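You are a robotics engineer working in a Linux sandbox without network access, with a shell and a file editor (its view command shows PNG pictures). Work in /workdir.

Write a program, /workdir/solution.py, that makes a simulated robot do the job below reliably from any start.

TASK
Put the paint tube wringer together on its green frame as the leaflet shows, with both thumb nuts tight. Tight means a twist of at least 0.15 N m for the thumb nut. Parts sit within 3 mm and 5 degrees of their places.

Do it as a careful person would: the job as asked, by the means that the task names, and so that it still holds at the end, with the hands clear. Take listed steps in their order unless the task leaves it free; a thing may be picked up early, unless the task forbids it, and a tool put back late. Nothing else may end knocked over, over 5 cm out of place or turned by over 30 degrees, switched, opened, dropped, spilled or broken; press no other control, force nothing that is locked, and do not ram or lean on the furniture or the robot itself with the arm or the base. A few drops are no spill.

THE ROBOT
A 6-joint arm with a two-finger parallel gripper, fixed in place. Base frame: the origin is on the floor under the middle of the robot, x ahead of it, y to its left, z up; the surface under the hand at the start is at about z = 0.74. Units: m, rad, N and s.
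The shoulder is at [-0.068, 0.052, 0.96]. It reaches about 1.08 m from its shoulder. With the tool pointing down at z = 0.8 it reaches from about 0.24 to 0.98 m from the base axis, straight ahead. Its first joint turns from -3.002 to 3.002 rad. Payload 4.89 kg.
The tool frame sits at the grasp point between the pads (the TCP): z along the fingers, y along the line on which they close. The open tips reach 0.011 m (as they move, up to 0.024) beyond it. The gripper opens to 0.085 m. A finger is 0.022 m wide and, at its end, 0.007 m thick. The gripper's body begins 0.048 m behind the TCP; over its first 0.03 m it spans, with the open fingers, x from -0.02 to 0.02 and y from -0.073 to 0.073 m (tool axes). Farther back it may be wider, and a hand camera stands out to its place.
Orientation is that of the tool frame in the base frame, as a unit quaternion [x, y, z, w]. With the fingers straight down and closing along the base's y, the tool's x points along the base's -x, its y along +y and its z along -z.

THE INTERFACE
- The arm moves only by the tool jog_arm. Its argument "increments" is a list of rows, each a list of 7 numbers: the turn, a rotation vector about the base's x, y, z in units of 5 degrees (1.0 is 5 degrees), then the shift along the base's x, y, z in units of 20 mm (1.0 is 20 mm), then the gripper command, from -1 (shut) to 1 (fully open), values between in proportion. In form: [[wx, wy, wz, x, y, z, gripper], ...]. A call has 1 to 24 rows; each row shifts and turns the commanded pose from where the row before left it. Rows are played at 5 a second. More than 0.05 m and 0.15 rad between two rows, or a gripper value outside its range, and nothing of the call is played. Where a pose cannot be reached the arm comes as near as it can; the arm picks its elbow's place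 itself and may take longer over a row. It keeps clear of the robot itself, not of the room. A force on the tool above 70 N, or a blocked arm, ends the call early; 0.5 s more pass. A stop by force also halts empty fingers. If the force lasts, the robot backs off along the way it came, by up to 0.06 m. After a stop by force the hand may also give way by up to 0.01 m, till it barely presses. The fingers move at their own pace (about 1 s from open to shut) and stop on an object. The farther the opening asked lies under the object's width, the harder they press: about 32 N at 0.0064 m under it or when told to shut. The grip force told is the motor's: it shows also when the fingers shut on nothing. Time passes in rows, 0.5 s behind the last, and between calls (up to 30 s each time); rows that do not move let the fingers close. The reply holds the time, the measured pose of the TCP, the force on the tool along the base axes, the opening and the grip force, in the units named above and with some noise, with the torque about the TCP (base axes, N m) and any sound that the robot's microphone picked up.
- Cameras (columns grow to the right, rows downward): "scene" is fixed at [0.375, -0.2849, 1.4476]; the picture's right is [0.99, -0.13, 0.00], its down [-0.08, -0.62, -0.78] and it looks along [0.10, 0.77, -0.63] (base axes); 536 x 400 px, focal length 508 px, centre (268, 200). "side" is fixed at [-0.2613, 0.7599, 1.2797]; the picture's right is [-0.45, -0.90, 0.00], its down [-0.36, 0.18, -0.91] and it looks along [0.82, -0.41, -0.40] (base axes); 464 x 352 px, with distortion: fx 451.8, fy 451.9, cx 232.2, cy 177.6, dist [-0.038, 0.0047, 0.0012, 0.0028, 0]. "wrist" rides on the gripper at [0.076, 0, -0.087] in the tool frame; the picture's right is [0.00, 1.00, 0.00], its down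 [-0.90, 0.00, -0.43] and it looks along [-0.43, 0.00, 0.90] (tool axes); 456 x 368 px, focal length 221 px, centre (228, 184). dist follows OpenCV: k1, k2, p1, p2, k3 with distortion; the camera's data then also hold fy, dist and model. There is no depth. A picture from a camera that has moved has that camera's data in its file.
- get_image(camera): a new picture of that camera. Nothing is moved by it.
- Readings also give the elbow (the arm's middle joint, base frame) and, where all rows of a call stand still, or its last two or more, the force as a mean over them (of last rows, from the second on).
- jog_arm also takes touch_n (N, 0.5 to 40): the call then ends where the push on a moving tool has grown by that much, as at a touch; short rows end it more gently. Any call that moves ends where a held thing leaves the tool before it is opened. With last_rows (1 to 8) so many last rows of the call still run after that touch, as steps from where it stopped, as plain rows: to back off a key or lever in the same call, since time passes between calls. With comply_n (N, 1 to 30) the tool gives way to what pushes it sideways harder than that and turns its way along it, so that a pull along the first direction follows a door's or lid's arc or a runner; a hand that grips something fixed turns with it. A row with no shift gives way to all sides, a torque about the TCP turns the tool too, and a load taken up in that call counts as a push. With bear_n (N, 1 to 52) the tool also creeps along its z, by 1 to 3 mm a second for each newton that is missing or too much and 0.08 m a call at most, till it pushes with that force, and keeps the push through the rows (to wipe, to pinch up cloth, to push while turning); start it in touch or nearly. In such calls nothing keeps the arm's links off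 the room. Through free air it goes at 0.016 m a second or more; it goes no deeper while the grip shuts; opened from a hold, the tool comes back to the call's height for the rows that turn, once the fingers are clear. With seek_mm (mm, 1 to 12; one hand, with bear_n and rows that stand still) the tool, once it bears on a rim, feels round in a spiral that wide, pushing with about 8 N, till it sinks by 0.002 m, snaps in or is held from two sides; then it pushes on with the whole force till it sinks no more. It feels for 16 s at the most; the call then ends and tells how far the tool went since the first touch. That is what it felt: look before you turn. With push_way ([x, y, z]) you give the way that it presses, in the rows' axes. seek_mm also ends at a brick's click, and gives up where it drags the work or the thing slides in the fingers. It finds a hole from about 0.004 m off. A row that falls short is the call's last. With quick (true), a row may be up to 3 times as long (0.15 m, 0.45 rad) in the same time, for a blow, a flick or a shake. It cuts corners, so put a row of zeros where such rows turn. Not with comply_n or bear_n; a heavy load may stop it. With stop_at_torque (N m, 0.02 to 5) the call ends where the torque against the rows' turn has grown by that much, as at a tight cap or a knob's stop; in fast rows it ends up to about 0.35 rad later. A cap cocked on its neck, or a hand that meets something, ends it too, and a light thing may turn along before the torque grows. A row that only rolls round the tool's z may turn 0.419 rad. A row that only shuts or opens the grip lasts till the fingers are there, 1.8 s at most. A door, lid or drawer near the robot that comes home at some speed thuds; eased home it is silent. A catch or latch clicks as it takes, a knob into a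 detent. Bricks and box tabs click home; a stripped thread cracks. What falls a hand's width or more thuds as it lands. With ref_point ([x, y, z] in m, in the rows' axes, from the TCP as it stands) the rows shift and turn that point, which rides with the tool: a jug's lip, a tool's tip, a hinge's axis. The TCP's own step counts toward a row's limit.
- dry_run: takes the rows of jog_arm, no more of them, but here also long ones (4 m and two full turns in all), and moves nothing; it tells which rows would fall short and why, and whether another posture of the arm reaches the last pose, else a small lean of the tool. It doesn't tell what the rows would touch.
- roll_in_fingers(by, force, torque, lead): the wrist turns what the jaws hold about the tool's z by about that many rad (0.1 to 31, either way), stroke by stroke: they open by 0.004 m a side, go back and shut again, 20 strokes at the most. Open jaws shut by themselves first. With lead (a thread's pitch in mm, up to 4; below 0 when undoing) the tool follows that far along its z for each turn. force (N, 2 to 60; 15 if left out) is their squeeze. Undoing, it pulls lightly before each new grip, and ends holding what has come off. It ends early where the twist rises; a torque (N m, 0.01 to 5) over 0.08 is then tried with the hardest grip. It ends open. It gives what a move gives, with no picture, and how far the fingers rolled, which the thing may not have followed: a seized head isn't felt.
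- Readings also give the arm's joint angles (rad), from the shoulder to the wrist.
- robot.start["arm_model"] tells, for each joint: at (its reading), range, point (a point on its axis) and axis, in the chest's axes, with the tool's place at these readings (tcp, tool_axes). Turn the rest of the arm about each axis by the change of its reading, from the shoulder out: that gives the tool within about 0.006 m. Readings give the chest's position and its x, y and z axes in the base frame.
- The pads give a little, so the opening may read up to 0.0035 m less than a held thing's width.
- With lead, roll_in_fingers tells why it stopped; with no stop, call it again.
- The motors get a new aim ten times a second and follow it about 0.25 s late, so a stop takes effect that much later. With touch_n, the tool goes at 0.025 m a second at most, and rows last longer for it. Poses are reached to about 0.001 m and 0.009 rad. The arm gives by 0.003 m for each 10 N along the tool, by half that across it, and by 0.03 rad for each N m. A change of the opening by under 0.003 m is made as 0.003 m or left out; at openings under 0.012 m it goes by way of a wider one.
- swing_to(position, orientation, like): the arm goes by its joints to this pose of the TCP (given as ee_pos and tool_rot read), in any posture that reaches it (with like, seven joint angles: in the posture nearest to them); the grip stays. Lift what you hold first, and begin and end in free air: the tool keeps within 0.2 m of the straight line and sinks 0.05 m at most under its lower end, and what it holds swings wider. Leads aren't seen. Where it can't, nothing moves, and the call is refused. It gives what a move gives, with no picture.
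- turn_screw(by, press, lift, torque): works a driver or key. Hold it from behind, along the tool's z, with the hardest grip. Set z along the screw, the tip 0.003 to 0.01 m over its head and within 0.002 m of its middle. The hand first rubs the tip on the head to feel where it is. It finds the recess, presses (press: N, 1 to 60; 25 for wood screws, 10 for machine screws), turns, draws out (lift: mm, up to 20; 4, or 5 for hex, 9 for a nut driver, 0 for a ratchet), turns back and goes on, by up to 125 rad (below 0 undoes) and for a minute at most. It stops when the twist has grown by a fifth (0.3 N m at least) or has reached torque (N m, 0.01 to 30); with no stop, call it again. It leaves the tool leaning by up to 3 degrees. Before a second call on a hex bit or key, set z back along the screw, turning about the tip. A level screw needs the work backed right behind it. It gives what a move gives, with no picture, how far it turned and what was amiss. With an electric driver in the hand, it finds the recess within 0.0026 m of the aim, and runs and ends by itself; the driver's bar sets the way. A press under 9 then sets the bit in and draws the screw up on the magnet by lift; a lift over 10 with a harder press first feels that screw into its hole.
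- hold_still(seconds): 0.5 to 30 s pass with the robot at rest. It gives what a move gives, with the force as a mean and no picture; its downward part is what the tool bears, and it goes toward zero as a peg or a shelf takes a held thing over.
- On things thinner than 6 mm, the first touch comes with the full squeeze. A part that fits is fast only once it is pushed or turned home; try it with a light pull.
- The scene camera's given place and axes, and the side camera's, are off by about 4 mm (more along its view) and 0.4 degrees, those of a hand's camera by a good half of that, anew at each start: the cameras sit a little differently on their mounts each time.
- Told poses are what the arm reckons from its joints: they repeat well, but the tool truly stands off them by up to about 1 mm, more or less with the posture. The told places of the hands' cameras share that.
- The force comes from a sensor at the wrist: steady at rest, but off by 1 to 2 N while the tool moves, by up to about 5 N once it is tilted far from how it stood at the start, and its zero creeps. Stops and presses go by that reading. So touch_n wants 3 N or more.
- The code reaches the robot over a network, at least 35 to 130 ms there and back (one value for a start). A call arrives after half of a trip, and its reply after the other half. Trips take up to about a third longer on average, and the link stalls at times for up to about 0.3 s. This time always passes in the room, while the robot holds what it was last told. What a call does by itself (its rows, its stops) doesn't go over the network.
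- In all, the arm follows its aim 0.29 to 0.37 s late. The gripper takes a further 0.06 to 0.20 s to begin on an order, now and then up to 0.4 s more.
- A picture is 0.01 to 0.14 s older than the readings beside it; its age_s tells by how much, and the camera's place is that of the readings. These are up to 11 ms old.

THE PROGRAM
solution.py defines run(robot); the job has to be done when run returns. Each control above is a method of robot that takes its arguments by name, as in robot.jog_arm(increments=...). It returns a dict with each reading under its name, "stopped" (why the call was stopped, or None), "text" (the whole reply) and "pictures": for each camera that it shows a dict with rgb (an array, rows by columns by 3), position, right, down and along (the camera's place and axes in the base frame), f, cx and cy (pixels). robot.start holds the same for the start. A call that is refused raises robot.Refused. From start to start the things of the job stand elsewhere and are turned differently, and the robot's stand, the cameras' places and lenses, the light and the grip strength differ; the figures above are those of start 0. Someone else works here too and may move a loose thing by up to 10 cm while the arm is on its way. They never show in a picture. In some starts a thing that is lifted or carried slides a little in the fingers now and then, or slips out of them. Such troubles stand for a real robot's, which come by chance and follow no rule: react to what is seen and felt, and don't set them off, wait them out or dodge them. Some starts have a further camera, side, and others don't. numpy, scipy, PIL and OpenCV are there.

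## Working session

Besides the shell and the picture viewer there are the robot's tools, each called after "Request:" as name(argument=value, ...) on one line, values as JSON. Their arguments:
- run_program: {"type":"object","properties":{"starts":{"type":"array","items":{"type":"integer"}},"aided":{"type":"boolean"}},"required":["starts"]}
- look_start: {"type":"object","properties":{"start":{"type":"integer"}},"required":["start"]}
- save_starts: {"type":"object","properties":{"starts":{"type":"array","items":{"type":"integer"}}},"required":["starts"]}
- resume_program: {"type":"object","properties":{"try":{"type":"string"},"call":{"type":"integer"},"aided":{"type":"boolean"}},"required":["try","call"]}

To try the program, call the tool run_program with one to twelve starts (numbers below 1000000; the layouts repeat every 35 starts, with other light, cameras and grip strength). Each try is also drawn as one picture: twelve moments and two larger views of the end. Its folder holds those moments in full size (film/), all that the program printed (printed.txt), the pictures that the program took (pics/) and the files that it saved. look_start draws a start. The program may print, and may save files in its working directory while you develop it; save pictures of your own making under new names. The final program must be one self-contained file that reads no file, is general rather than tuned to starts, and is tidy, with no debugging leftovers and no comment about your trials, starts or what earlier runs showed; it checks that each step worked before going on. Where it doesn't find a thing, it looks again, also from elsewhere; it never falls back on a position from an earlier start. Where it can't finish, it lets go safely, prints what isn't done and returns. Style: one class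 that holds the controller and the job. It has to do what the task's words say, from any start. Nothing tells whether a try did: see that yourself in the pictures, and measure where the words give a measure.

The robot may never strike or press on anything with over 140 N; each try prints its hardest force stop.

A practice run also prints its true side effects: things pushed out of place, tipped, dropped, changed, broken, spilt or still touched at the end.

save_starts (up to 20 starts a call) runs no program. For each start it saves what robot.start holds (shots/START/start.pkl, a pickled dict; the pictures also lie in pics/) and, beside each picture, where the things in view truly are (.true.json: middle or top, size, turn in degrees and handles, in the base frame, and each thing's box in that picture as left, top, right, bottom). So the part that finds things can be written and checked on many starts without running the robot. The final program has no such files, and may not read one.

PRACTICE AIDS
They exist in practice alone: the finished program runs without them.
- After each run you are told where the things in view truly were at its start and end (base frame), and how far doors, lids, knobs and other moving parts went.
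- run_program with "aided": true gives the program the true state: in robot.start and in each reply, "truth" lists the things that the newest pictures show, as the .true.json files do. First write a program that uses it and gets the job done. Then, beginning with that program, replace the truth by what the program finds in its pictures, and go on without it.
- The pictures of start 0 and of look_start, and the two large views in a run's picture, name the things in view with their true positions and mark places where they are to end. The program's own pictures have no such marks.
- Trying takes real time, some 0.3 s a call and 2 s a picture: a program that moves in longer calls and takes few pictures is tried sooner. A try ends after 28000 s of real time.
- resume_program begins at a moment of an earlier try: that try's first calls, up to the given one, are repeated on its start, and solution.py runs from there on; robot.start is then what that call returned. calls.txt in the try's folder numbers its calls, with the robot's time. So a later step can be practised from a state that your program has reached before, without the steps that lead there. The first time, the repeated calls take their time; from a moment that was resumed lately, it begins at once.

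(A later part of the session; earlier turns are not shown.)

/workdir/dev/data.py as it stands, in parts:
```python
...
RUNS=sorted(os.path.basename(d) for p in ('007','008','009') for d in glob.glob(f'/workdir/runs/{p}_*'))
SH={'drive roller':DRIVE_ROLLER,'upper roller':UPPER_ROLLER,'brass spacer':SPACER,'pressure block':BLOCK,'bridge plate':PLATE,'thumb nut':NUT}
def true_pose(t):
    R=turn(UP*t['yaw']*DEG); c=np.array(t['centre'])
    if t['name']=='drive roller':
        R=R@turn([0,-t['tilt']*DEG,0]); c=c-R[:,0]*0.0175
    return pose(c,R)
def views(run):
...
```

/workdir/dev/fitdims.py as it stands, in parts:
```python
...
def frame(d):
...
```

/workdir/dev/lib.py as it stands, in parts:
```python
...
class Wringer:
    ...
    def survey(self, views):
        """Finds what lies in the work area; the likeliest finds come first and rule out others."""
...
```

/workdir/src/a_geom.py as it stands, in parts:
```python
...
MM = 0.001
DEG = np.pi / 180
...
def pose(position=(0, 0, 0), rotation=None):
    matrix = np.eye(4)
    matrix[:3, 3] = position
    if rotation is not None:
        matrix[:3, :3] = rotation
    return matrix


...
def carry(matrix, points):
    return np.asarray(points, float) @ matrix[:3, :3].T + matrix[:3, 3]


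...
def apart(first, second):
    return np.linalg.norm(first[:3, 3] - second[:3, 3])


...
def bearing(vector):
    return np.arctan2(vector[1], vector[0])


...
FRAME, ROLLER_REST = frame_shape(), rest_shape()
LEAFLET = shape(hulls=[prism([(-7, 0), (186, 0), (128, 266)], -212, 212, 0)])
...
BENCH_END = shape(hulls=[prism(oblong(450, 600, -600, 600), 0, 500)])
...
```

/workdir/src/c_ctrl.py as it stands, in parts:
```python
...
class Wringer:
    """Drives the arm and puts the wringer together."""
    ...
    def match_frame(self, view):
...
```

```bash
cd /workdir && cat src/c_ctrl.py
```

```text
HOVER = 55 * MM
NUT_TORQUE = 0.25
NUT_TRAVEL = 6 * MM
SURVEYS = (((0.25, 0.08), (0.25, -0.15), (0, -0.17), (-0.25, -0.15), (-0.25, 0.08), (0, 0.1)),
           ((-0.33, 0.1), (-0.35, -0.1), (-0.25, -0.28), (0, -0.3), (0.25, -0.28), (0.33, -0.08), (0.3, 0.12)))


class Wringer:
    """Drives the arm and puts the wringer together."""

    def __init__(self, robot):
        self.robot = robot
        self.note(robot.start)
        self.opening = FULL_OPENING
        self.told_mount = inverse(self.tool) @ make_view(robot.start["pictures"]["wrist"]).camera
        self.mount = self.told_mount
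        self.arm = self.measure_arm(robot.start)
        self.table = TABLE_HEIGHT
        self.frame = self.bare = self.held = None
        self.fixtures, self.parts = [], []
        self.to_do = [(kind, seat) for kind in LEAFLET_ORDER for seat in kind.seats]

    # The arm

    @staticmethod
    def measure_arm(start):
        model = start["arm_model"]
        points, axes = np.array(model["point"]), np.array(model["axis"])
        links = np.diff(points[[1, 3, 4]], axis=0)
        last = np.array(model["tcp"]) - points[5]
        return SimpleNamespace(
            shoulder=points[0] + start["chest position"], offset=(points[5] - points[0]) @ axes[1],
            span=np.linalg.norm(np.cross(links, axes[1]), axis=1).sum(),
            wrist=abs(last @ axes[5]), hand=last @ axes[6], roll_limit=model["range"][6][1])

    def posture(self, tool):
        """At a tool pose: the stretch the arm has to spare, its last joint's angle, and its wrist's joints."""
        arm = self.arm
        wrist = tool[:3, 3] - arm.hand * tool[:3, 2]
        out = wrist - arm.shoulder
        swivel = bearing(out) - np.arcsin(min(1.0, arm.offset / np.hypot(*out[:2])))
        side = np.array([-np.sin(swivel), np.cos(swivel), 0])
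        ahead = unit(np.cross(tool[:3, 2], side))
        joints = wrist - arm.wrist * ahead - np.outer((0, 0.5, 1), arm.offset * side)
        return SimpleNamespace(spare=arm.span - np.linalg.norm(joints[-1] - arm.shoulder), joints=joints,
                               roll=np.arctan2(ahead @ tool[:3, 1], -ahead @ tool[:3, 0]))

    def reachable(self, tool, spare=6 * MM):
        posture = self.posture(tool)
        return spare <= posture.spare < 0.55 and abs(posture.roll) < self.arm.roll_limit - 0.12

    def pulled_in(self, tool):
        """The pose, drawn towards the shoulder as far as the arm needs."""
        inwards = unit((self.arm.shoulder - tool[:3, 3]) * (1, 1, 0))
        for _ in range(3):
            tool = moved(tool, inwards * max(0.0, 4 * MM - self.posture(tool).spare))
        return tool

    def note(self, reply):
        self.reply = reply
        self.tool = pose(reply["ee_pos"], Rotation.from_quat(reply["tool_rot"]).as_matrix())
        self.width = reply["width"]

    def follow(self, poses, rest=0, **options):
        """Plays one row for each pose and then rest still ones; tells whether all were played."""
        poses = [self.tool] + list(poses)
        poses += poses[-1:] * rest
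        grip = float(np.clip(2 * self.opening / FULL_OPENING - 1, -1, 1))
        rows = [np.r_[turn_vector(new[:3, :3] @ old[:3, :3].T) / (5 * DEG),
                      (new[:3, 3] - old[:3, 3]) / (20 * MM), grip].tolist()
                for old, new in zip(poses, poses[1:])]
        for first in range(0, len(rows), 24):
            self.note(self.robot.jog_arm(increments=rows[first:first + 24], **options))
            if self.reply["stopped"] or apart(self.tool, poses[min(first + 24, len(rows))]) > 10 * MM:
                return False
        return True

    def between(self, start, goal, step=35 * MM):
        """Poses on the straight way to the goal; the wrist turns the way that its joint allows."""
        lean = swing(start[:3, 2], goal[:3, 2])
        roll = turn_vector((turn(lean) @ start[:3, :3]).T @ goal[:3, :3])[2]
        joint = self.posture(goal).roll - self.posture(start).roll
        roll += 2 * np.pi * round((joint - roll) / (2 * np.pi))
        count = int(np.ceil(max(apart(start, goal) / step, np.hypot(roll, np.linalg.norm(lean)) / 0.14, 0.5)))
        return [pose(start[:3, 3] + share * (goal[:3, 3] - start[:3, 3]),
                     turn(share * lean) @ start[:3, :3] @ turn(UP * share * roll))
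                for share in np.arange(1, count + 1) / count]

    def obstacles(self, but=None):
        return self.fixtures + [(part.kind.shape, part.pose) for part in self.parts
                                if part is not but and part is not self.held]

    def clearance(self, tool, opening, things, load=None):
        """The least gap that the wrist, the hand and its load leave to the things; bulky bits keep off the table."""
        balls = hand_balls(opening)
        centres = np.vstack([carry(tool, balls[:, :3]), self.posture(tool).joints])
        radii = np.r_[balls[:, 3], [0.06] * 3]
        gaps = [(gap_to(things, centres, 0.09) - radii).min(),
                (centres[:, 2] - radii)[radii > 0.015].min() - self.table - 18 * MM]
        if load:
            gaps.append(gap_to(things, carry(tool @ load.grip, load.kind.shape.points[::3]), 0.03).min())
        return min(gaps)

    def travel(self, goal):
        """Goes to the goal through free air, by the lowest way that clears everything; tells whether it arrived."""
        things, ways = self.obstacles() + [(TABLE_TOP, pose(UP * self.table))], []
        opening = max(self.width, self.opening)
        lowest = self.table + (0.075 if apart(self.tool, goal) > 0.03 else 0)
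        for level in lowest + np.arange(0, 0.2, 0.015):
            tops = [self.pulled_in(moved(end, UP * max(0.0, level - end[2, 3]))) for end in (self.tool, goal)]
            across = tops[:1] + [self.pulled_in(tool) for tool in self.between(*tops, step=20 * MM)]
            gap = min(self.clearance(tool, opening, things, self.held) for tool in across)
            ways.append((min(gap, 12 * MM) - 0.02 * level, across))
            if gap >= 12 * MM:
                break
        way = [self.tool]
        for tool in max(ways, key=lambda option: option[0])[1] + [goal]:
            way += self.between(way[-1], tool) if not np.allclose(way[-1], tool) else []
        return self.follow(way[1:], rest=3)

    def go(self, goal, rest=3):
        """Goes straight to the goal."""
        return self.follow(self.between(self.tool, goal, 12 * MM), rest)

    def settle(self, goal):
        """Goes to a near goal and trims the small lag of the joints."""
        moving = self.go(goal)
        for _ in range(5):
            askew = turned_apart(goal, self.tool) > 0.6 * DEG
            if not moving or (np.linalg.norm((goal - self.tool)[:2, 3]) < 0.45 * MM and not askew):
                break
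            moving = self.go(goal if askew else moved(self.tool, 0.8 * (goal - self.tool)[:3, 3]), rest=2)

    def feel(self, shift, force, step=2 * MM):
        """Moves slowly by the shift; tells whether the tool was stopped on the way."""
        return not self.follow(self.between(self.tool, moved(self.tool, shift), step), touch_n=force)

    def set_fingers(self, opening):
        self.opening = opening
        self.follow([], rest=2)

    # Seeing

    def look(self):
        view = make_view(self.robot.get_image(camera="wrist")["pictures"]["wrist"])
        view.tool = pose(self.tool[:3, 3], view.camera[:3, :3] @ self.told_mount[:3, :3].T)
        view.camera = view.tool @ self.mount
        view.blind = silhouette(view, [(finger_shape(self.width), view.tool)], grow=2)
        return view

    def vantage(self, target, distance, heading, slope):
        """The tool pose at which the camera looks at the target, by slope degrees off straight down."""
        axes = hand_axes(heading, slope * DEG - np.arccos(self.mount[2, 2]))
        camera = target - distance * axes @ self.mount[:3, 2]
        return pose(camera - axes @ self.mount[:3, 3], axes)

    def look_at(self, target, distance, heading, slope, lowest, screens=()):
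        """Takes a picture of the target from the nearest vantage that the arm can take.

        The tool stays lowest over the table or higher, and the screens are not to hide the target.
        """
        options = product((0, 0.03, 0.07, 0.12), range(-150, 181, 15), range(0, 56, 5))
        things, self.opening = self.obstacles(), FULL_OPENING
        for back, aside, steep in sorted(options, key=lambda o: 600 * o[0] + 0.4 * abs(o[1]) + abs(o[2] - slope)):
            tool = self.vantage(target, distance + back, heading + aside * DEG, steep)
            if (tool[2, 3] > self.table + lowest and self.reachable(tool)
                    and not hidden(target[None], (tool @ self.mount)[:3, 3], screens)[0]
                    and self.clearance(tool, FULL_OPENING, things) > 15 * MM):
                self.travel(tool)
                return [self.look()]
        return []

    def look_round(self, target, stations, lowest, screens=()):
        """Takes pictures of the target from stations: degrees aside, degrees of slope and distance."""
        outward = bearing(target - self.arm.shoulder)
        return [view for aside, slope, distance in stations
                for view in self.look_at(target, distance, outward + aside * DEG, slope, lowest, screens)]

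    def circle_frame(self, lowest):
        stations = ((0, 45, 0.2), (-60, 30, 0.2), (-130, 5, 0.21), (0, 5, 0.27), (60, 30, 0.2), (115, 5, 0.21))
        return self.look_round(carry(self.frame, UP * 0.06), stations, lowest)

    def tour(self, places):
        return [view for x, y in places
                for view in self.look_at(carry(self.frame, (x, y, 0)), 0.3, bearing(self.frame[:, 1]), 15, 0.17)]

    # The frame

    def green_places(self, view):
        """Where a view shows green things as large as the frame, the largest first."""
        level = self.table + 0.03
        patches = sorted(blobs((colour_maps(view)["green"] > 0.5) & ~view.blind, 100), key=len, reverse=True)
        places = [on_level(view, patch.mean(axis=0), level) for patch in patches
                  if 0.005 < patch_area(view, patch, level) < 0.03]
        return [place for place in places if 0.3 < np.hypot(*place[:2]) < 1.15]

    def match_frame(self, view):
        for place in self.green_places(view)[:3]:
            placings = [pose((*place[:2], self.table), turn(UP * yaw * DEG)) for yaw in range(0, 180, 6)]
            for span in (0.05, 0.02):
                score, best = search([clues(view, ["green"])], FRAME, placings, shifts_within(span, 0))[0]
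                placings = [moved(best, 0, UP * yaw * DEG) for yaw in range(-12, 13, 2)]
            fit = refine([view], FRAME, best, (9, 9, 3, 0, 0, 5), reaches=(4, 3, 2, 1.5, 1.2))
            print("frame match", round(score, 2), round(fit.share, 2))  #dbg
            if score > 0.55 and fit.share > 0.25:
                return fit.pose
        return None

    def frame_leads(self):
        """Places worth a look for the frame: green things in sight, then all round the arm."""
        for picture in self.robot.start["pictures"].values():
            yield from self.green_places(make_view(picture))[:2]
        for aside in (0, 30, -30, 60, -60, 90, -90):
            angle = np.clip(bearing(self.robot.start["ee_pos"]) + aside * DEG, -2.5, 2.5)
            yield np.array([0.8 * np.cos(angle), 0.8 * np.sin(angle), self.table])

    def find_frame(self):
        for lead in self.frame_leads():
            for view in self.look_round(lead, [(0, 20, 0.42)], 0.31):
                self.frame = self.match_frame(view)
                if self.frame is not None:
                    self.fixtures = [(FRAME, self.frame)]
                    return
        raise RuntimeError("the green frame wasn't found")

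    def face_frame(self, views):
        """Turns the frame's pose so that its label is where the views show it."""
        label = layer(list(product(range(-24, 25, 3), (-37, -35, -33))), 12) * MM
        options, brightness = [self.frame, moved(self.frame, 0, UP * np.pi)], []
        for placing in options:
            points, shades = carry(placing, label), []
            for view in views:
                pixels = project(view, points)
                shown = in_picture(view, pixels) & ~hidden(points, view.camera[:3, 3], [(FRAME, placing)])
                columns, rows = pixels[shown].round().astype(int).T
                shades += list(1 - colour_maps(view)["green"][rows, columns])
            brightness.append(np.mean(shades) if shades else 0.5)
        print("label", np.round(brightness, 2))  #dbg
        self.frame = options[int(np.argmax(brightness))]

    def calibrate(self):
        """Looks at the frame from several sides and fits both its pose and the camera's mount."""
        views = self.circle_frame(0.15)
        self.face_frame(views)
        fit = refine(views, FRAME, self.frame, (9, 9, 2, 0, 0, 3), camera_play=(3, 0.3),
                     reaches=(6, 5, 4, 3, 2, 1.5, 1.2, 1.2))
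        if fit.share < 0.3:
            raise RuntimeError("the green frame couldn't be measured")
        self.frame, self.mount, self.table = fit.pose, self.mount @ fit.mount, fit.pose[2, 3]
        self.fixtures = [(FRAME, self.frame), (BENCH_END, self.frame)]
        for view in views:
            view.camera = view.tool @ self.mount
        print("frame", np.round(self.frame[:3, 3] / MM, 1), round(bearing(self.frame[:, 0]) / DEG, 2), "share", round(fit.share, 2), "mount", np.round(self.mount[:3, 3] / MM, 2), np.round(turn_vector(fit.mount[:3, :3]) / DEG, 2))  #dbg
        return views
```

```bash
cd /workdir && cat src/d_job.py | head -420
```

```text
    # Finding the parts

    def add_part(self, kind, placing, state):
        """A part's state is "lost", "doubtful", "seen" (from afar), "measured" (from near by) or "fitted"."""
        self.parts.append(SimpleNamespace(kind=kind, pose=placing, state=state, free=False))
        return self.parts[-1]

    def survey(self, views):
        """Finds what lies in the work area; the likeliest finds come first and rule out others."""
        for model, coats, height, yaws in ((LEAFLET, {"paper": LEAFLET_FOOT}, 0.0, range(-30, 31, 2)),
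                                           (ROLLER_REST, {"wood": ROLLER_REST}, 0.008, range(-90, 90, 4))):
            self.fixtures += [(model, peak) for peak in chart_peaks(views, self.frame, coats, height, yaws, self.fixtures)]
        for kinds in ((DRIVE,), (UPPER,), (BRIDGE,), (SPACERS, BLOCKS, NUTS)):
            finds = [find for kind in kinds for find in self.upright_finds(views, kind)]
            self.finds += finds  #dbg
            for find in sorted(finds, key=lambda find: -find.score):
                if (find.score > 0.2 and sum(part.kind is find.kind for part in self.parts) < len(find.kind.seats)
                        and all(apart(find.pose, part.pose) > 0.014 for part in self.parts)):
                    self.add_part(find.kind, find.pose, "seen" if find.score > 0.45 and not find.free else "doubtful")
                    print("found", self.tell(self.parts[-1]), round(find.score, 2))  #dbg
        self.bare = chart(views, self.frame, "table", 0.0, [])

    def tell(self, part):  #dbg
        own = inverse(self.frame) @ part.pose  #dbg
        return f"{part.kind.name} {np.round(own[:3, 3] / MM, 1)} x{np.round(own[:3, 0], 2)} z{np.round(own[:3, 2], 2)} {part.state} {'free' if part.free else ''}"  #dbg
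  #dbg
    def upright_finds(self, views, kind):
        things, upright = self.obstacles(), kind.attitudes[0]
        hints = [clues(view, kind.coats, things, kind.shape.tone) for view in views]
        yaws, count = (range(0, 180, 45), 7) if kind.small else (range(0, 360, 6), 3)
        for peak in chart_peaks(views, self.frame, kind.coats, upright[2, 3], yaws, things, count):
            guesses = all_yaws(kind, peak @ upright) if kind.small else [peak @ upright]
            yield fit_part(hints, kind, guesses, things, 12 * MM, free=kind.spin == 0)

    def leads(self, part):
        """Places where a part may be: where it was, round about there, on the frame, then anywhere."""
        def spots(views, middle, span, count):
            things = self.obstacles(but=part)
            hints = [clues(view, part.kind.coats, things, part.kind.shape.tone) for view in views]
            return likely_places(hints, part.kind, middle, span, things, count) if views else []

        last = pose((*part.pose[:2, 3], self.table))
        if part.state != "lost":
            yield part.pose[:3, 3]
        if apart(last, self.frame) > 0.12:
            yield from spots(self.look_round(last[:3, 3], [(-70, 25, 0.3), (0, 20, 0.3), (70, 25, 0.3)], 0.18), last, 0.16, 3)
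        yield from spots(self.circle_frame(0.18), self.frame, 0.2, 3)
        for places in SURVEYS:
            yield from spots(self.tour(places), self.frame, 0.46, 5)

    def inspect(self, part, seat):
        """Looks at a part's supposed place from several sides; gives the best fit that they allow."""
        kind, place, things = part.kind, part.pose[:3, 3], self.obstacles(but=part)
        distance = 0.16 + kind.shape.radius
        stations = [(aside, slope, distance) for aside, slope in ((-80, 30), (0, 40), (80, 30), (0, 0))]
        views = self.look_round(place, stations, 0.07, things) or self.look_round(place, stations, 0.07)
        hints = [clues(view, kind.coats, things, kind.shape.tone) for view in views]
        fits = [SimpleNamespace(score=0.0)]
        if hints and apart(part.pose, self.frame @ seat) < 0.07:
            fits.append(fit_part(hints, kind, [self.frame @ seat], things, 1 * MM))
            print("   on seat", round(fits[-1].score, 2))  #dbg
        below = pose((*place[:2], self.table))
        for spot in likely_places(hints, kind, below, 0.02 + kind.shape.radius / 2, things, 2) if hints else ():
            fit = recognise(hints, kind, spot, self.table, things)
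            rivals = [recognise(hints, other, spot, self.table, things).score for other in (SPACERS, NUTS)
                      if other is not kind and other.shape.tone == kind.shape.tone]
            if fit.score > 0.85 * max(rivals, default=0.0):
                fits.append(fit)
        return max(fits, key=lambda fit: fit.score)

    def find(self, part, seat):
        """Follows the leads till the part is measured."""
        finds = []
        for lead in self.leads(part):
            part.pose = pose(lead, part.pose[:3, :3])
            finds.append(self.inspect(part, seat))
            best = max(finds, key=lambda fit: fit.score)
            print("inspect", part.kind.name, np.round(carry(inverse(self.frame), lead) / MM), round(finds[-1].score, 2))  #dbg
            if best.score > max(0.2, 0.45 - 0.05 * len(finds)):
                part.pose, part.free, part.state = best.pose, best.free, "measured"
                print("measured", self.tell(part), round(best.score, 2), round(best.share, 2), round(best.shade, 2))  #dbg
                return
        raise RuntimeError(f"the {part.kind.name} wasn't found")

    def sight(self, part):
        """Fits a part anew in one close picture; tells whether it is still there."""
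        kind, things = part.kind, self.obstacles(but=part)
        guesses = all_yaws(kind, part.pose) if kind.small and part.state == "seen" else [part.pose]
        hint = clues(self.look(), kind.coats, things, kind.shape.tone)
        found = fit_part([hint], kind, guesses, things, 15 * MM if part.state == "seen" else 6 * MM)
        print("sight", kind.name, round(found.score, 2), np.round((found.pose - part.pose)[:3, 3] / MM, 1), round(skew(kind, found.pose, part.pose) / DEG))  #dbg
        if found.score > 0.3:
            part.pose = min((found.pose @ same for same in kind.alike), key=lambda new: turned_apart(new, part.pose))
        return found.score > 0.3

    # Picking up

    def grips(self, part):
        """The ways in which the fingers can close on a part: a cost, the tool's pose and the width."""
        kind, floor = part.kind, max(self.table, underside(part.kind.shape, part.pose))
        for spin, (axis, width), side in product(kind.spins, kind.spans, turns_about(2, (0, 180))):
            closing = (part.pose @ spin)[:3, :3] @ CLOSING_ALONG[axis] @ side[:3, :3]
            if abs(closing[2, 1]) > 0.7:
                continue
            for axes in closing @ SWINGS:
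                if axes[2, 2] > -np.cos(LEANS[0]):
                    continue
                for offset, rise in product(kind.offsets, (0, 4 * MM) if part.free else (0,)):
                    tool = backed(pose(carry(part.pose, (offset, 0, 0)), axes), tip_reach(width) + kind.tips)
                    lack = floor + 1.5 * MM - carry(tool, tip_corners(width + 12 * MM))[:, 2].min()
                    if lack < (9 * MM if tilt(tool) > 25 * DEG and abs(axes[2, 1]) < 0.2 else 5 * MM):
                        cost = 0.6 * tilt(tool) / DEG + (0.4 * abs(offset - kind.offsets[0]) + 3 * rise) / MM
                        yield cost, moved(tool, UP * (max(0.0, lack) + rise)), width

    def choose_grip(self, part, seat, failed=()):
        """The best grip that the arm reaches and that leaves the fingers room; None if there is none."""
        kind, options = part.kind, []
        for cost, tool, width in self.grips(part):
            if self.reachable(tool) and self.reachable(backed(tool, HOVER), 2 * MM):
                tippings, lean = laying(kind, inverse(tool) @ part.pose)
                direct = (tippings == 0 and width == kind.spans[0][1] and abs(lean) < 7 * DEG
                          and (kind.spin == 0 or not part.free))
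                cost += 4 * abs(self.posture(tool).roll) + 3 * turned_apart(tool, self.tool)
                cost += 25 * sum(apart(tool, old) < 8 * MM and turned_apart(tool, old) < 20 * DEG for old in failed)
                regrips = 0 if direct else 1 + tippings
                options.append(SimpleNamespace(cost=cost + 70 * regrips, tool=tool, width=width, regrips=regrips))
        things, best = self.obstacles(but=part), None
        for grip in sorted(options, key=lambda grip: grip.cost):
            if best and grip.cost >= best.cost:
                break
            for slack in (16 * MM, 8 * MM):
                opening = grip.width + slack
                gap = self.clearance(grip.tool, opening, things)
                if gap > -1 * MM:
                    gap = min(gap, self.clearance(grip.tool, opening, [(kind.shape, part.pose)]) + 5 * MM,
                              *(self.clearance(backed(grip.tool, back), opening, things) for back in (0.02, HOVER)))
                cost = grip.cost + 5 * (slack < 10 * MM) + 1.2 * max(0.0, 8 - gap / MM) ** 2
                if gap > -1 * MM and (not best or cost < best.cost):
                    extra = grip.regrips == 0 and self.seating(kind, inverse(grip.tool) @ part.pose, seat) is None
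                    if not best or cost + 70 * extra < best.cost:
                        best = SimpleNamespace(cost=cost + 70 * extra, tool=grip.tool, width=grip.width,
                                               opening=opening, gap=gap, regrips=grip.regrips + extra)
        return best

    def seating(self, kind, grip, seat):
        """The best tool pose that puts a part, held at grip, on its seat; None if there is none."""
        things = self.fixtures + [(part.kind.shape, part.pose) for part in self.parts if part.state == "fitted"]
        tools = [self.frame @ seat @ same @ inverse(grip) for same in kind.alike]
        for tool in sorted(tools, key=lambda tool: tilt(tool) / DEG + 2 * abs(self.posture(tool).roll)):
            if (tilt(tool) < 12 * DEG and self.reachable(moved(tool, UP * (kind.entry + 5 * MM)), 2 * MM)
                    and self.clearance(tool, kind.spans[0][1] + 7 * MM, things) > -1.5 * MM):
                return tool
        return None

    def aim(self, part, seat, failed):
        """Hovers over a part and looks; gives the grip to take, or None if there is none or the part is gone."""
        for _ in range(3):
            grip, before = self.choose_grip(part, seat, failed), part.pose
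            if grip is None:
                return None
            print("grip", part.kind.name, round(grip.cost), "tilt", round(tilt(grip.tool) / DEG), "regrips", grip.regrips, "gap", round(grip.gap / MM, 1), "width", grip.width)  #dbg
            self.opening = grip.opening
            if not self.travel(backed(grip.tool, HOVER)):
                failed.append(grip.tool)
            elif not self.sight(part) and part.state == "seen":
                part.state = "doubtful"
                return None
            elif apart(part.pose, before) < 4 * MM and turned_apart(part.pose, before) < 10 * DEG:
                grip.tool = part.pose @ inverse(before) @ grip.tool
                return grip
        return None

    def take(self, part, grip):
        """Closes the fingers on a part and lifts it; tells whether that worked."""
        self.go(backed(grip.tool, 35 * MM), rest=2)
        self.feel((grip.tool - self.tool)[:3, 3], 5, step=4 * MM)
        print("down", np.round((grip.tool - self.tool)[:3, 3] / MM, 1), self.reply["wrist_force"])  #dbg
        if (grip.tool - self.tool)[:3, 3] @ grip.tool[:3, 2] < (6 if grip.regrips else 2.5) * MM:
            self.set_fingers(0.0)
            print("closed", self.width, self.reply["grip_force"], self.reply["wrist_force"])  #dbg
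            if self.width > 6 * MM:
                self.held, part.width, part.grip = part, self.width, inverse(self.tool) @ part.pose
                part.grip[1, 3] = 0
                part.ready = grip.regrips == 0 and -4.5 * MM < self.width - grip.width < 2 * MM
                stuck = self.feel(-self.tool[:3, 2] * 20 * MM, 18, step=5 * MM)
                if not self.holding():
                    return False
                if not stuck:
                    self.go(backed(grip.tool, HOVER))
                    return self.holding()
            self.held = None
            self.set_fingers(grip.opening)
        self.go(backed(grip.tool, HOVER))
        part.state = "doubtful"
        return False

    def holding(self):
        """Tells whether the part is still in the fingers; if it isn't, notes where it fell from."""
        part = self.held
        if part and (self.reply["grip_force"] < 10 or abs(self.width - part.width) > 3 * MM):
            self.follow([], rest=6)
            part.width, part.ready = self.width, part.ready and abs(self.width - part.width) < 3 * MM
            if self.width < 6 * MM:
                place = (self.tool @ part.grip)[:2, 3]
                part.pose, part.state, self.held = moved(part.kind.attitudes[0], (*place, self.table)), "lost", None
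                print("lost", self.tell(part))  #dbg
                self.go(self.pulled_in(moved(self.tool, UP * np.clip(self.table + 0.2 - self.tool[2, 3], 0, 0.1))))
        return self.held is not None

    def drag(self, part):
        """Presses the shut fingers on a part that can't be gripped and draws it into the open."""
        model, things = part.kind.shape, self.obstacles(but=part)
        points = carry(part.pose, model.points[::3]) + UP * 3 * MM
        inwards = unit((self.arm.shoulder - part.pose[:3, 3]) * (1, 1, 0))

        def freedom(way):
            gaps = np.array([gap_to(things, points + way * run, 0.04).min() for run in (0.01, 0.02, 0.04, 0.06)])
            return (gaps + 20 * np.minimum(gaps, 0)).sum() + 0.02 * way @ inwards

        ways = sorted((turn(UP * angle * DEG)[:, 0] for angle in range(0, 360, 15)), key=freedom, reverse=True)
        hands = sorted(product(range(0, 360, 15), range(-50, 36, 10)), key=lambda hand: abs(hand[1]))
        for way, ahead in product(ways[:3], (0,) if part.kind.small else (0, 15 * MM)):
            above = part.pose[:3, 3] + way * ahead + UP * 0.2
            back = inverse(part.pose)
            top = above - UP * min(0.2, first_hit(carry(back, above), -back[None, :3, 2], model)[0])
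            for heading, lean in hands:
                axes = hand_axes(heading * DEG, lean * DEG)
                tool = pose(top - axes @ (11 * MM * np.sign(lean), 0, tip_reach(0.0)), axes)
                path = [backed(tool, HOVER), backed(tool, 0.02), tool, moved(tool, way * 0.025), moved(tool, way * 0.05)]
                if all(self.reachable(step) and self.clearance(step, 0.0, things) > 2 * MM for step in path):
                    print("drag", self.tell(part), "way", np.round(self.frame[:3, :3].T @ way, 2), heading, lean)  #dbg
                    self.opening = 0.0
                    if self.travel(path[0]) and self.feel(axes[:, 2] * (HOVER + 8 * MM), 4, step=4 * MM):
                        self.follow(self.between(self.tool, moved(self.tool, way * 0.05), 3 * MM), bear_n=7, push_way=[0, 0, -1])
                        print("dragged", self.reply["stopped"], np.round((self.tool - path[-1])[:3, 3] / MM))  #dbg
                        part.pose = moved(part.pose, way * 0.04)
                    self.go(backed(self.tool, HOVER))
                    return

    # Laying down

    def parking(self, seat):
        """A tool pose that lays the held part on a bare place, from where its next grip is a better one."""
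        part, things = self.held, self.obstacles()
        tippings, lean = laying(part.kind, part.grip)
        level = pose(rotation=hand_axes(0, lean))
        low = min(underside(part.kind.shape, level @ part.grip), carry(level, tip_corners(self.width))[:, 2].min())
        level = moved(level, -np.r_[(level @ part.grip)[:2, 3], low])
        room = part.kind.shape.radius + 0.025
        bare = cv2.blur(self.bare, (int(2 * room / CELL),) * 2)
        spots = carry(self.frame, CHART[::12, ::12][bare[::12, ::12] > 0.8])
        costs = (np.linalg.norm(spots - self.tool[:3, 3], axis=1) - 5 * gap_to(things, spots + UP * 5 * MM, room + 0.04)
                 + 5 * np.maximum(0.0, np.hypot(*(spots - self.arm.shoulder)[:, :2].T) - 0.8))
        heading, options = bearing(self.tool[:, 1]) - np.pi / 2, []
        for spot, aside in product(spots[np.argsort(costs)[:40]], (0, 45, -45, 90, -90, 135, -135, 180)):
            tool = pose(spot, turn(UP * (heading + aside * DEG))) @ level
            if all(self.reachable(step) and self.clearance(step, self.width + 14 * MM, things, part) > 7 * MM
                   for step in (tool, moved(tool, UP * 0.04), backed(tool, HOVER))):
                laid = SimpleNamespace(kind=part.kind, pose=levelled(part.kind, tool @ part.grip), free=False)
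                grip = self.choose_grip(laid, seat)
                options.append((grip.cost if grip else np.inf, tool))
                if (grip and grip.regrips <= tippings and grip.gap > 6 * MM) or len(options) > 20:
                    break
        if not options:
            raise RuntimeError(f"there is no room to lay the {part.kind.name} down")
        print("parking", tippings, round(lean / DEG), len(options))  #dbg
        return min(options, key=lambda option: option[0])[1]

    def set_down(self, seat):
        """Lays the held part on the table, to be taken anew."""
        tool = self.parking(seat)
        if self.bring(moved(tool, UP * 0.04)):
            self.feel(-UP * 0.046, 4, step=3 * MM)
            print("set down", round((self.tool[2, 3] - tool[2, 3]) / MM, 1))  #dbg
            if self.holding():
                self.let_go(14 * MM, HOVER)

    def bring(self, goal):
        """Carries the held part to the goal; tells whether it is still in the fingers."""
        for _ in range(3):
            arrived = self.travel(goal)
            if not self.holding() or arrived:
                return self.held is not None
        raise RuntimeError(f"the arm can't carry the {self.held.kind.name} on")

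    def let_go(self, slack, lift):
        part, self.held = self.held, None
        part.pose, part.state = self.tool @ part.grip, "doubtful"
        self.set_fingers(self.width + slack)
        self.go(self.pulled_in(backed(self.tool, lift)))

    # Fitting

    def measure_grip(self, view):
        """Fits the held part anew, as it may have slid along the pads."""
        part, large = self.held, not self.held.kind.small
        play = (2, 0.5, 0.3 if large else 0.05, 0, 0.5 * large, 0.5)
        fits = [refine([view], part.kind.shape, view.tool @ moved(part.grip, (slide * MM, 0, 0)), play,
                       view.tool[:3, :3], reaches=(3, 2, 1.5, 1.2)) for slide in (0, -3, 3)]
        best = fits[np.argmax(np.array([fit.share for fit in fits]) * (1.05, 1, 1))]
        print("hold", np.round([fit.share for fit in fits], 2), np.round((inverse(view.tool) @ best.pose)[:3, 3] / MM, 1), np.round((inverse(view.tool) @ best.pose - part.grip)[:3, 3] / MM, 1))  #dbg
        if best.share > 0.25:
            part.grip = inverse(view.tool) @ best.pose

    def line_up(self, seat):
        """Holds the part just over its seat, judged in pictures of both; gives the tool's seat pose."""
        part, kind = self.held, self.held.kind
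        for _ in range(3):
            view = self.look()
            self.measure_grip(view)
            others = [(kind.shape, view.tool @ part.grip)] + self.obstacles()[len(self.fixtures):]
            fit = refine([view], FRAME, self.frame, (1, 1, 0.5, 0, 0, 0.5), others=others, reaches=(2.5, 2, 1.5, 1.2))
            tools = [fit.pose @ seat @ same @ inverse(part.grip) for same in kind.alike]
            tool = min(tools, key=lambda tool: turned_apart(tool, self.tool))
            goal = moved(tool, UP * (kind.entry + 6 * MM))
            off = np.linalg.norm((goal - self.tool)[:2, 3]) + 0.03 * turned_apart(goal, self.tool)
            print("line up: frame", round(fit.share, 2), np.round((inverse(self.frame) @ fit.pose)[:3, 3] / MM, 2), "off", np.round((goal - self.tool)[:3, 3] / MM, 1))  #dbg
            near = apart(goal, self.tool) < 3 * MM
            self.settle(goal)
            if not self.holding() or (near and off < 1.5 * MM):
                break
        return tool

    def press(self, tool):
        """Feels down towards the tool's seat pose till it goes no deeper; gives how far it falls short."""
        for _ in range(4):
            before = self.tool[2, 3]
            touched = self.feel(UP * (tool[2, 3] - 3 * MM - before), 8)
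            short = self.tool[2, 3] - tool[2, 3]
            if not touched or short < 1.5 * MM or before - self.tool[2, 3] < 0.7 * MM or self.reply["grip_force"] < 10:
                break
        return short

    def insert(self, seat):
        """Lowers the held part on to its seat; tells whether it got there."""
        part, kind = self.held, self.held.kind
        tool = self.seating(kind, part.grip, seat)
        if tool is None:
            return False
        above = self.pulled_in(moved(tool, UP * (0.128 - underside(kind.shape, seat))))
        if not self.bring(above):
            return False
        for nudge in (0, 1, -1):
            tool = self.line_up(moved(seat, (nudge * MM, 0, 0)))
            if not self.holding() or not part.ready:
                break
            short = self.press(tool)
            print("insert", kind.name, nudge, "short", round(short / MM, 1), np.round((tool - self.tool)[:2, 3] / MM, 1), self.reply["wrist_force"], self.reply["wrist_torque"])  #dbg
            if self.holding() and short > kind.give and kind.spin != 0:
                self.follow([], rest=6, bear_n=8, seek_mm=4)
                print("seek", self.reply["stopped"], self.reply.get("the tool went since the first touch"))  #dbg
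                short = self.press(tool)
                print("insert", kind.name, "sought", "short", round(short / MM, 1), np.round((tool - self.tool)[:2, 3] / MM, 1), self.reply["wrist_force"], self.reply["wrist_torque"])  #dbg
            if not self.holding() or short < kind.give:
                return self.held is not None
            self.go(moved(self.tool, UP * (kind.entry + 6 * MM - short)))
            if not self.holding():
                break
        if self.held:
            self.go(above)
        return False

    def height_over(self, part, seat):
        """How high a picture shows the part over its seat; None if it doesn't show it well."""
        view, things = self.look(), self.obstacles(but=part)
        fits = [refine([view], part.kind.shape, moved(self.frame @ seat, UP * rise * MM), (0.5, 0.5, 2, 0, 0, 1),
                       others=things, reaches=(2, 1.5, 1.2)) for rise in (0, 3, 6)]
        best = fits[np.argmax(np.array([fit.share for fit in fits]) * (1.15, 1, 1))]
        print("height", part.kind.name, np.round([fit.share for fit in fits], 2), np.round([(fit.pose[2, 3] - self.table - seat[2, 3]) / MM for fit in fits], 1))  #dbg
        return best.pose[2, 3] - self.table - seat[2, 3] if best.share > 0.3 else None

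    def sits(self, part, seat):
        own = inverse(self.frame @ seat) @ part.pose
        lowest = -NUT_TRAVEL if part.kind is NUTS else 0.0
        return (np.hypot(*own[:2, 3]) < 2.8 * MM and lowest - 2 * MM < own[2, 3] < 2 * MM
                and skew(part.kind, own, pose()) < (4 if not part.free else 9) * DEG)

    def tighten(self, nut, seat):
        """Spins a nut down its stud till the twist is reached; tells whether it is tight on the plate."""
        width = NUTS.spans[0][1]
        grip = inverse(backed(pose(UP * NUTS.tips, FINGERS_DOWN), tip_reach(width)))
        tool = self.seating(NUTS, grip, moved(seat, UP * min(0.0, nut.pose[2, 3] - self.table - seat[2, 3])))
        if tool is None:
            raise RuntimeError("the stud is out of reach")
        self.opening = width + 13 * MM
        self.travel(self.pulled_in(moved(tool, UP * 0.035)))
        self.settle(moved(tool, UP * 0.02))
        self.feel((tool - self.tool)[:3, 3], 6)
        tight = False
        for _ in range(4 if apart(self.tool, tool) < 2.5 * MM else 0):
            self.note(self.robot.roll_in_fingers(by=31, lead=1.0, torque=NUT_TORQUE))
            print("roll", self.reply.get("fingers rolled"), self.reply.get("strokes"), round((tool[2, 3] - self.tool[2, 3]) / MM, 1), self.reply["stopped"])  #dbg
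            if self.reply["stopped"]:
                tight = "rose to the torque" in self.reply["stopped"]
                break
        self.go(self.pulled_in(backed(self.tool, 0.04)))
        home = moved(seat, -UP * NUT_TRAVEL)
        nut.pose = self.frame @ home
        return tight and (self.height_over(nut, home) or 0.0) < 2.5 * MM

    def fit(self, kind, seat):
        """Brings a part of this kind on to the seat, by as many regrips as it needs."""
        parts = [part for part in self.parts if part.kind is kind and part.state != "fitted"]
        part = min(parts or [self.add_part(kind, self.frame, "lost")], key=lambda part: apart(part.pose, self.frame @ seat))
        failed, misses = [], 0
        for _ in range(24):
            if part.state in ("lost", "doubtful"):
                self.find(part, seat)
            if self.sits(part, seat):
                if kind is not NUTS or self.tighten(part, seat):
                    part.state = "fitted"
                    return
                part.state = "doubtful"
                continue
            grip = self.aim(part, seat, failed) if misses < 3 else None
            if grip is None:
                if part.state == "measured":
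                    self.drag(part)
                    misses = 0
                part.state = "doubtful"
```

```bash
cd /workdir && cat src/d_job.py | tail -n +421; cat src/z_dev.py
```

```text
            elif not self.take(part, grip):
                failed.append(grip.tool)
                misses += part.state != "lost"
            elif part.ready and self.insert(seat):
                self.let_go(9 * MM, kind.entry + 0.03)
                part.pose, part.free = self.frame @ seat, False
                if (self.height_over(part, seat) or 0.0) < 2.5 * MM:
                    part.state = "measured"
            elif self.holding():
                self.set_down(seat)
        raise RuntimeError(f"the {kind.name} wouldn't go on to its seat")

    def assemble(self):
        self.finds = []  #dbg
        self.find_frame()
        self.survey(self.calibrate() + self.tour(SURVEYS[0]))
        while self.to_do:
            self.fit(*self.to_do[0])
            self.to_do.pop(0)

    def give_up(self, trouble):
        """Lets go of what the hand holds, as low as it can, and tells what isn't done."""
        print(f"Not done, as {trouble}:", ", ".join(kind.name for kind, _ in self.to_do))
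        if self.holding():
            try:
                self.set_down(self.to_do[0][1])
            except RuntimeError:
                self.feel(-UP * (self.tool[2, 3] - self.table), 4, step=4 * MM)
                self.let_go(9 * MM, HOVER)

    def withdraw(self):
        self.go(self.pulled_in(moved(self.tool, UP * max(0.0, self.table + 0.25 - self.tool[2, 3]))))


def run(robot):
    job = Wringer(robot)
    robot.extra["job"] = job  #dbg
    try:
        job.assemble()
    except (RuntimeError, robot.Refused) as trouble:
        job.give_up(trouble)
    job.withdraw()


_run = run


def run(robot):
    import builtins, pickle, time, traceback

    class Recorder:
        def __init__(self):
            self.start, self.Refused, self.log, self.extra = robot.start, robot.Refused, [], {}

        def __getattr__(self, name):
            def call(**kw):
                reply = getattr(robot, name)(**kw)
                self.log.append((name, kw, reply))
                return reply
            return call
    rec = Recorder()
    np.set_printoptions(suppress=True, linewidth=200)
    out = open('notes.txt', 'w')
    def quiet(*a, **k):
        builtins.print('[%d]' % len(rec.log), *a, file=out, flush=True)
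    globals()['print'] = quiet
    try:
        _run(rec)
    except Exception:
        quiet(traceback.format_exc())
        raise
    finally:
        quiet('cpu', round(time.process_time()))
        j = rec.extra.pop('job'); rec.extra.update(frame=j.frame, mount=j.mount, told=j.told_mount)
        pickle.dump(dict(start=robot.start, log=rec.log, extra=rec.extra), open('rec.pkl', 'wb'))
```

```bash
cd /workdir/dev && ls && cat data.py det.py summ.py events.py calls.py rec.py; ls ../runs | tail -30
```

```text
base.py
calls.py
cm.py
col.pkl
col.py
data.py
det.py
det2.py
det3.py
events.py
fit0.pkl
fit1.pkl
fit2.py
fitdims.py
frames.pkl
inhand.py
layout.py
lib.py
mont.py
near.py
near2.py
o0.txt
o1.txt
reach.py
rec.py
sheet.py
summ.py
tri.py
truth.py
vis.py
import sys,glob,os; sys.path.insert(0,'/workdir/dev')
from rec import *
import lib
from lib import *
RUNS=sorted(os.path.basename(d) for p in ('007','008','009') for d in glob.glob(f'/workdir/runs/{p}_*'))
SH={'drive roller':DRIVE_ROLLER,'upper roller':UPPER_ROLLER,'brass spacer':SPACER,'pressure block':BLOCK,'bridge plate':PLATE,'thumb nut':NUT}
def true_pose(t):
    R=turn(UP*t['yaw']*DEG); c=np.array(t['centre'])
    if t['name']=='drive roller':
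        R=R@turn([0,-t['tilt']*DEG,0]); c=c-R[:,0]*0.0175
    return pose(c,R)
def views(run):
    r=load(run); V=[]; T={}; last=r['start']
    for i,(n,k,rep) in enumerate(r['log']):
        if n!='get_image': last=rep; continue
        v=make_view(rep['pictures']['wrist'])
        v.tool=pose(last['ee_pos'],v.camera[:3,:3]@r['extra']['told'][:3,:3].T)
        v.camera=v.tool@r['extra']['mount']
        v.blind=silhouette(v,[(finger_shape(last['width']),v.tool)],grow=2); v.no=i+1; v.width=last['width']
        V.append(v)
        for t in rep.get('truth',[]): T[(t['name'],tuple(np.round(t['centre'],2)))]=t
    return r,V,list(T.values())
from data import *
import time
cv2.setNumThreads(1)
class R: pass
for run in (RUNS[int(sys.argv[1])::int(sys.argv[2])] if sys.argv[1].isdigit() and len(sys.argv[1])<3 else sys.argv[1:]):
    r,V,T=views(run); ro=R(); ro.start=r['start']; j=Wringer(ro); j.frame=r['extra']['frame']; j.table=j.frame[2,3]; j.finds=[]
    t0=time.time(); j.find_fixtures(V); j.find_parts(V); o=[]
    for m,p in j.fixtures[2:]:
        name='leaflet' if m is LEAFLET else 'roller rest'; c=carry(p,(0,0.0895 if m is LEAFLET else 0,0))
        t=min((t for t in T if t['name']==name),key=lambda t:np.linalg.norm(t['centre'][:2]-c[:2]))
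        o.append('%s %s %d'%(name[:2],np.int32(((t['centre']-c)@p[:3,:3])[:2]/MM),(bearing(p[:,0])/DEG-t['yaw']+90)%180-90))
    good=[]
    for t in T:
        if t['name'] not in SH: continue
        P=true_pose(t); c=[p for p in j.loose if p.kind.name==t['name']]
        if not c: o.append('MISSING '+t['name']); continue
        p=min(c,key=lambda p:apart(p.pose,P)); per=360 if 'drive' in t['name'] else 180
        dy=0 if 'nut' in t['name'] else (bearing(p.pose[:,0])/DEG-t['yaw']+per/2)%per-per/2
        bad=apart(p.pose,P)>0.003 or abs(dy)>3
        o.append('%s%s %.2f'%(t['name'][:2]+t['name'][-1],' BAD %s %.0f'%(np.round((p.pose-P)[:3,3]/MM,1),dy) if bad else '',p.score))
    rej=[f for f in j.finds if all(f is not p for p in j.loose)]
    conf=[(p.score-f.score,f.kind.name) for f in rej for p in j.loose if apart(f.pose,p.pose)<0.014 and f.kind is not p.kind]
    fal=[(round(f.score,2),f.kind.name[:7]) for f in rej if all(apart(f.pose,p.pose)>0.014 for p in j.loose)]
    print(run[9:],'%.0fs'%(time.time()-t0),'|'.join(o),'margin %.2f'%min(conf)[0],'false',max(fal,default=None),flush=True)
"""summ.py RUNPREFIX: short verdict of each run from its notes"""
import sys,glob,re,os
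for d in sorted(glob.glob(f'/workdir/runs/{sys.argv[1]}*'),key=lambda d:(d.split('_')[0],int(d.split('start')[-1]))):
    L=open(d+'/notes.txt').read().split('\n')
    c=lambda w:sum(w in l for l in L)
    ins=[(l.split()[2][:3],float(re.search(r'short (\S+)',l)[1])) for l in L if '] insert' in l]
    print(os.path.basename(d),'grips',c('] closed'),'indirect',c('direct False'),'surveys',c('survey'),'lost',c('] lost'),'|',' '.join(f'{n}{s}' for n,s in ins),[l for l in L if 'Not done' in l or 'Error' in l or 'cpu' in l])
"""events.py RUNPREFIX: from truth: slides in the fingers, losses, things that moved by themselves"""
from data import *
for d in sorted(glob.glob(f'/workdir/runs/{sys.argv[1]}*'),key=lambda d:(d.split('_')[0],int(d.split('start')[-1]))):
    run=os.path.basename(d); r=load(run); F=inverse(r['extra']['frame']); print('==',run)
    last=r['start']; prev=None; known=[]; tclose=None; path=0
    for i,(n,k,rep) in enumerate(r['log'],1):
        if n!='get_image':
            if rep['grip_force']>20 and rep['width']>0.01 and last['grip_force']<20: tclose=rep['time_s']; path=0; prev=None
            path+=np.linalg.norm(np.array(rep['ee_pos'])-last['ee_pos'])
            if rep['stopped'] and 'left the tool' in rep['stopped']:
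                print(f'  [{i}] LOST w0={last["width"]} at',np.round(carry(F,rep['ee_pos'])/MM),'from',np.round(carry(F,last['ee_pos'])/MM),'t',round(rep['time_s']-tclose,1),'path',round(path/MM),rep['stopped'][:18],len(k['increments']),'next:',[(t['name'],np.round(carry(F,t['centre'])/MM).tolist(),t['tilt']) for t in r['log'][i][2].get('truth',[]) if prev and t['name']==prev[0] and r['log'][i][0]=='get_image'])
            last=rep; continue
        T=pose(last['ee_pos'],Rotation.from_quat(last['tool_rot']).as_matrix())
        things=[t for t in rep.get('truth',[]) if t['name'] in SH]
        if last['grip_force']>20 and last['width']>0.01 and things:
            t=min(things,key=lambda t:np.linalg.norm(t['centre']-T[:3,3]))
            p=carry(inverse(T),t['centre'])/MM
            cur=(t['name'],p,t['tilt']-(0 if 'roller' not in t['name'] else 0),tilt(T)/DEG)
            if prev and prev[0]==cur[0] and (np.linalg.norm(p-prev[1])>1.8 or abs(abs(cur[2]-cur[3])-abs(prev[2]-prev[3]))>3 and 'roller' not in t['name']):
                print(f'  [{i}] slid',t['name'],np.round(prev[1],1),'->',np.round(p,1),'tilt',prev[2],'->',cur[2],'tool tilt',round(prev[3]),round(cur[3]),'t',round(last['time_s']-tclose,1))
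            prev=cur
        for t in things:
            c=np.array(t['centre'])
            if c[2]<0.775 and not any(t['name']==a and np.linalg.norm(c-b)<0.004 for a,b in known):
                if i>27: print(f'  [{i}] new place',t['name'],np.round(carry(F,c)/MM),t['tilt'])
                known.append((t['name'],c))
"""calls.py RUN FROM TO: readings and truth (frame coordinates) for a range of calls"""
from data import *
r=load(sys.argv[1]); F=inverse(r['extra']['frame']); a,b=int(sys.argv[2]),int(sys.argv[3]); name=sys.argv[4] if len(sys.argv)>4 else None
fy=bearing(r['extra']['frame'][:,0])/DEG
for i in range(a,b+1):
    n,k,rep=r['log'][i-1]
    if n=='get_image':
        print(i,'pic',[(t['name'][:9],np.round(carry(F,t['centre'])/MM).tolist(),round(t['yaw']-fy),t['tilt']) for t in rep.get('truth',[]) if name and name in t['name']])
    else:
        T=pose(rep['ee_pos'],Rotation.from_quat(rep['tool_rot']).as_matrix())
        print(i,n[:4],len(k.get('increments',[])),rep['time_s'],np.round(carry(F,rep['ee_pos'])/MM,1),round(bearing((F@T)[:,0])/DEG),round(tilt(T)/DEG),'w',rep['width'],rep['grip_force'],rep['wrist_force'],rep['stopped'] or '',[l for l in rep['text'].split('\n') if 'sound' in l or 'heard' in l] or '')
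import pickle,glob,sys,numpy as np
sys.path.insert(0,'/workdir/dev'); sys.path.insert(0,'/workdir')
from mont import mont
np.set_printoptions(suppress=True,precision=2,linewidth=200)
def load(run): return pickle.load(open(f'/workdir/runs/{run}/rec.pkl','rb'))
def pics(rec): return [(i+1,r['pictures']['wrist']) for i,(n,k,r) in enumerate(rec['log']) if n=='get_image' and 'wrist' in r['pictures']]
if __name__=='__main__':
    P=pics(load(sys.argv[1])); sel=eval(sys.argv[2]) if len(sys.argv)>2 else None
    if sel: P=[p for p in P if p[0] in sel]
    crop=eval(sys.argv[5]) if len(sys.argv)>5 else (0,0,456,368)
    mont([p['rgb'][crop[1]:crop[3],crop[0]:crop[2]].copy() for _,p in P],int(sys.argv[3]) if len(sys.argv)>3 else 4,'/workdir/v/m.png',float(sys.argv[4]) if len(sys.argv)>4 else 0.8,[i for i,_ in P])
008_start9
009_start16
009_start18
009_start20
009_start21
009_start23
009_start24
009_start26
009_start28
009_start30
009_start31
009_start32
009_start33
010_start0
011_start0
012_start0
013_start0
014_start0
014_start1
014_start2
014_start3
015_start10
015_start11
015_start4
015_start5
015_start6
015_start7
015_start8
015_start9
016_start7
```

```bash
cd /workdir/dev && cat > det.py <<'EOF'
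from data import *
import time
cv2.setNumThreads(1)
lib.print=lambda *a,**k:None
class R: pass
for run in (RUNS[int(sys.argv[1])::int(sys.argv[2])] if sys.argv[1].isdigit() and len(sys.argv[1])<3 else sys.argv[1:]):
    r,V,T=views(run); ro=R(); ro.start=r['start']; j=Wringer(ro); j.frame=r['extra']['frame']; j.table=j.frame[2,3]; j.finds=[]
    j.fixtures=[(FRAME,j.frame),(BENCH_END,j.frame)]
    t0=time.time(); m=j.match_frame(V[0]); o=['frame %s %.0fs'%(None if m is None else round(apart(m,j.frame)/MM,1),time.time()-t0)]
    t0=time.time(); j.survey(V[1:])
    for m,p in j.fixtures[2:]:
        name='leaflet' if m is LEAFLET else 'roller rest'; c=carry(p,(0,0.0895 if m is LEAFLET else 0,0))
        t=min((t for t in T if t['name']==name),key=lambda t:np.linalg.norm(t['centre'][:2]-c[:2]))
        o.append('%s %s %d'%(name[:2],np.int32(((t['centre']-c)@p[:3,:3])[:2]/MM),(bearing(p[:,0])/DEG-t['yaw']+90)%180-90))
    for p in j.parts: p.score=[f.score for f in j.finds if f.pose is p.pose][0]
    for t in T:
        if t['name'] not in SH: continue
        P=true_pose(t); c=[p for p in j.parts if p.kind.name==t['name']]
        if not c: o.append('MISSING '+t['name']); continue
        p=min(c,key=lambda p:apart(p.pose,P)); per=360 if 'drive' in t['name'] else 180
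        dy=0 if 'nut' in t['name'] else (bearing(p.pose[:,0])/DEG-t['yaw']+per/2)%per-per/2
        bad=apart(p.pose,P)>0.003 or abs(dy)>3
        o.append('%s%s %.2f'%(t['name'][:2]+t['name'][-1],' BAD %s %.0f'%(np.round((p.pose-P)[:3,3]/MM,1),dy) if bad else '',p.score))
    rej=[f for f in j.finds if all(f.pose is not p.pose for p in j.parts)]
    conf=[(p.score-f.score,f.kind.name) for f in rej for p in j.parts if apart(f.pose,p.pose)<0.014 and f.kind is not p.kind]
    fal=[(round(f.score,2),f.kind.name[:7]) for f in rej if all(apart(f.pose,p.pose)>0.014 for p in j.parts)]
    print(run[9:],'%.0fs'%(time.time()-t0),'|'.join(o),'margin %.2f'%min(conf,default=(9,))[0],'false',max(fal,default=None),flush=True)
EOF
export OMP_NUM_THREADS=1; time python3 det.py 008_start9
```

```text
9 28s frame 0.4 0s|le [ 0 -3] 0|ro [1 0] 1|drr BAD [-1.2 -1.   4.8] 0 0.61|upr BAD [-1.8  0.1  2. ] 3 0.43|brr 0.62|prk 0.63|brr 0.57|prk 0.65|bre 0.89|tht 0.62|tht 0.55 margin 0.35 false (np.float64(0.29), 'bridge ')
real	0m29.456s
user	0m29.057s
sys	0m0.376s
```

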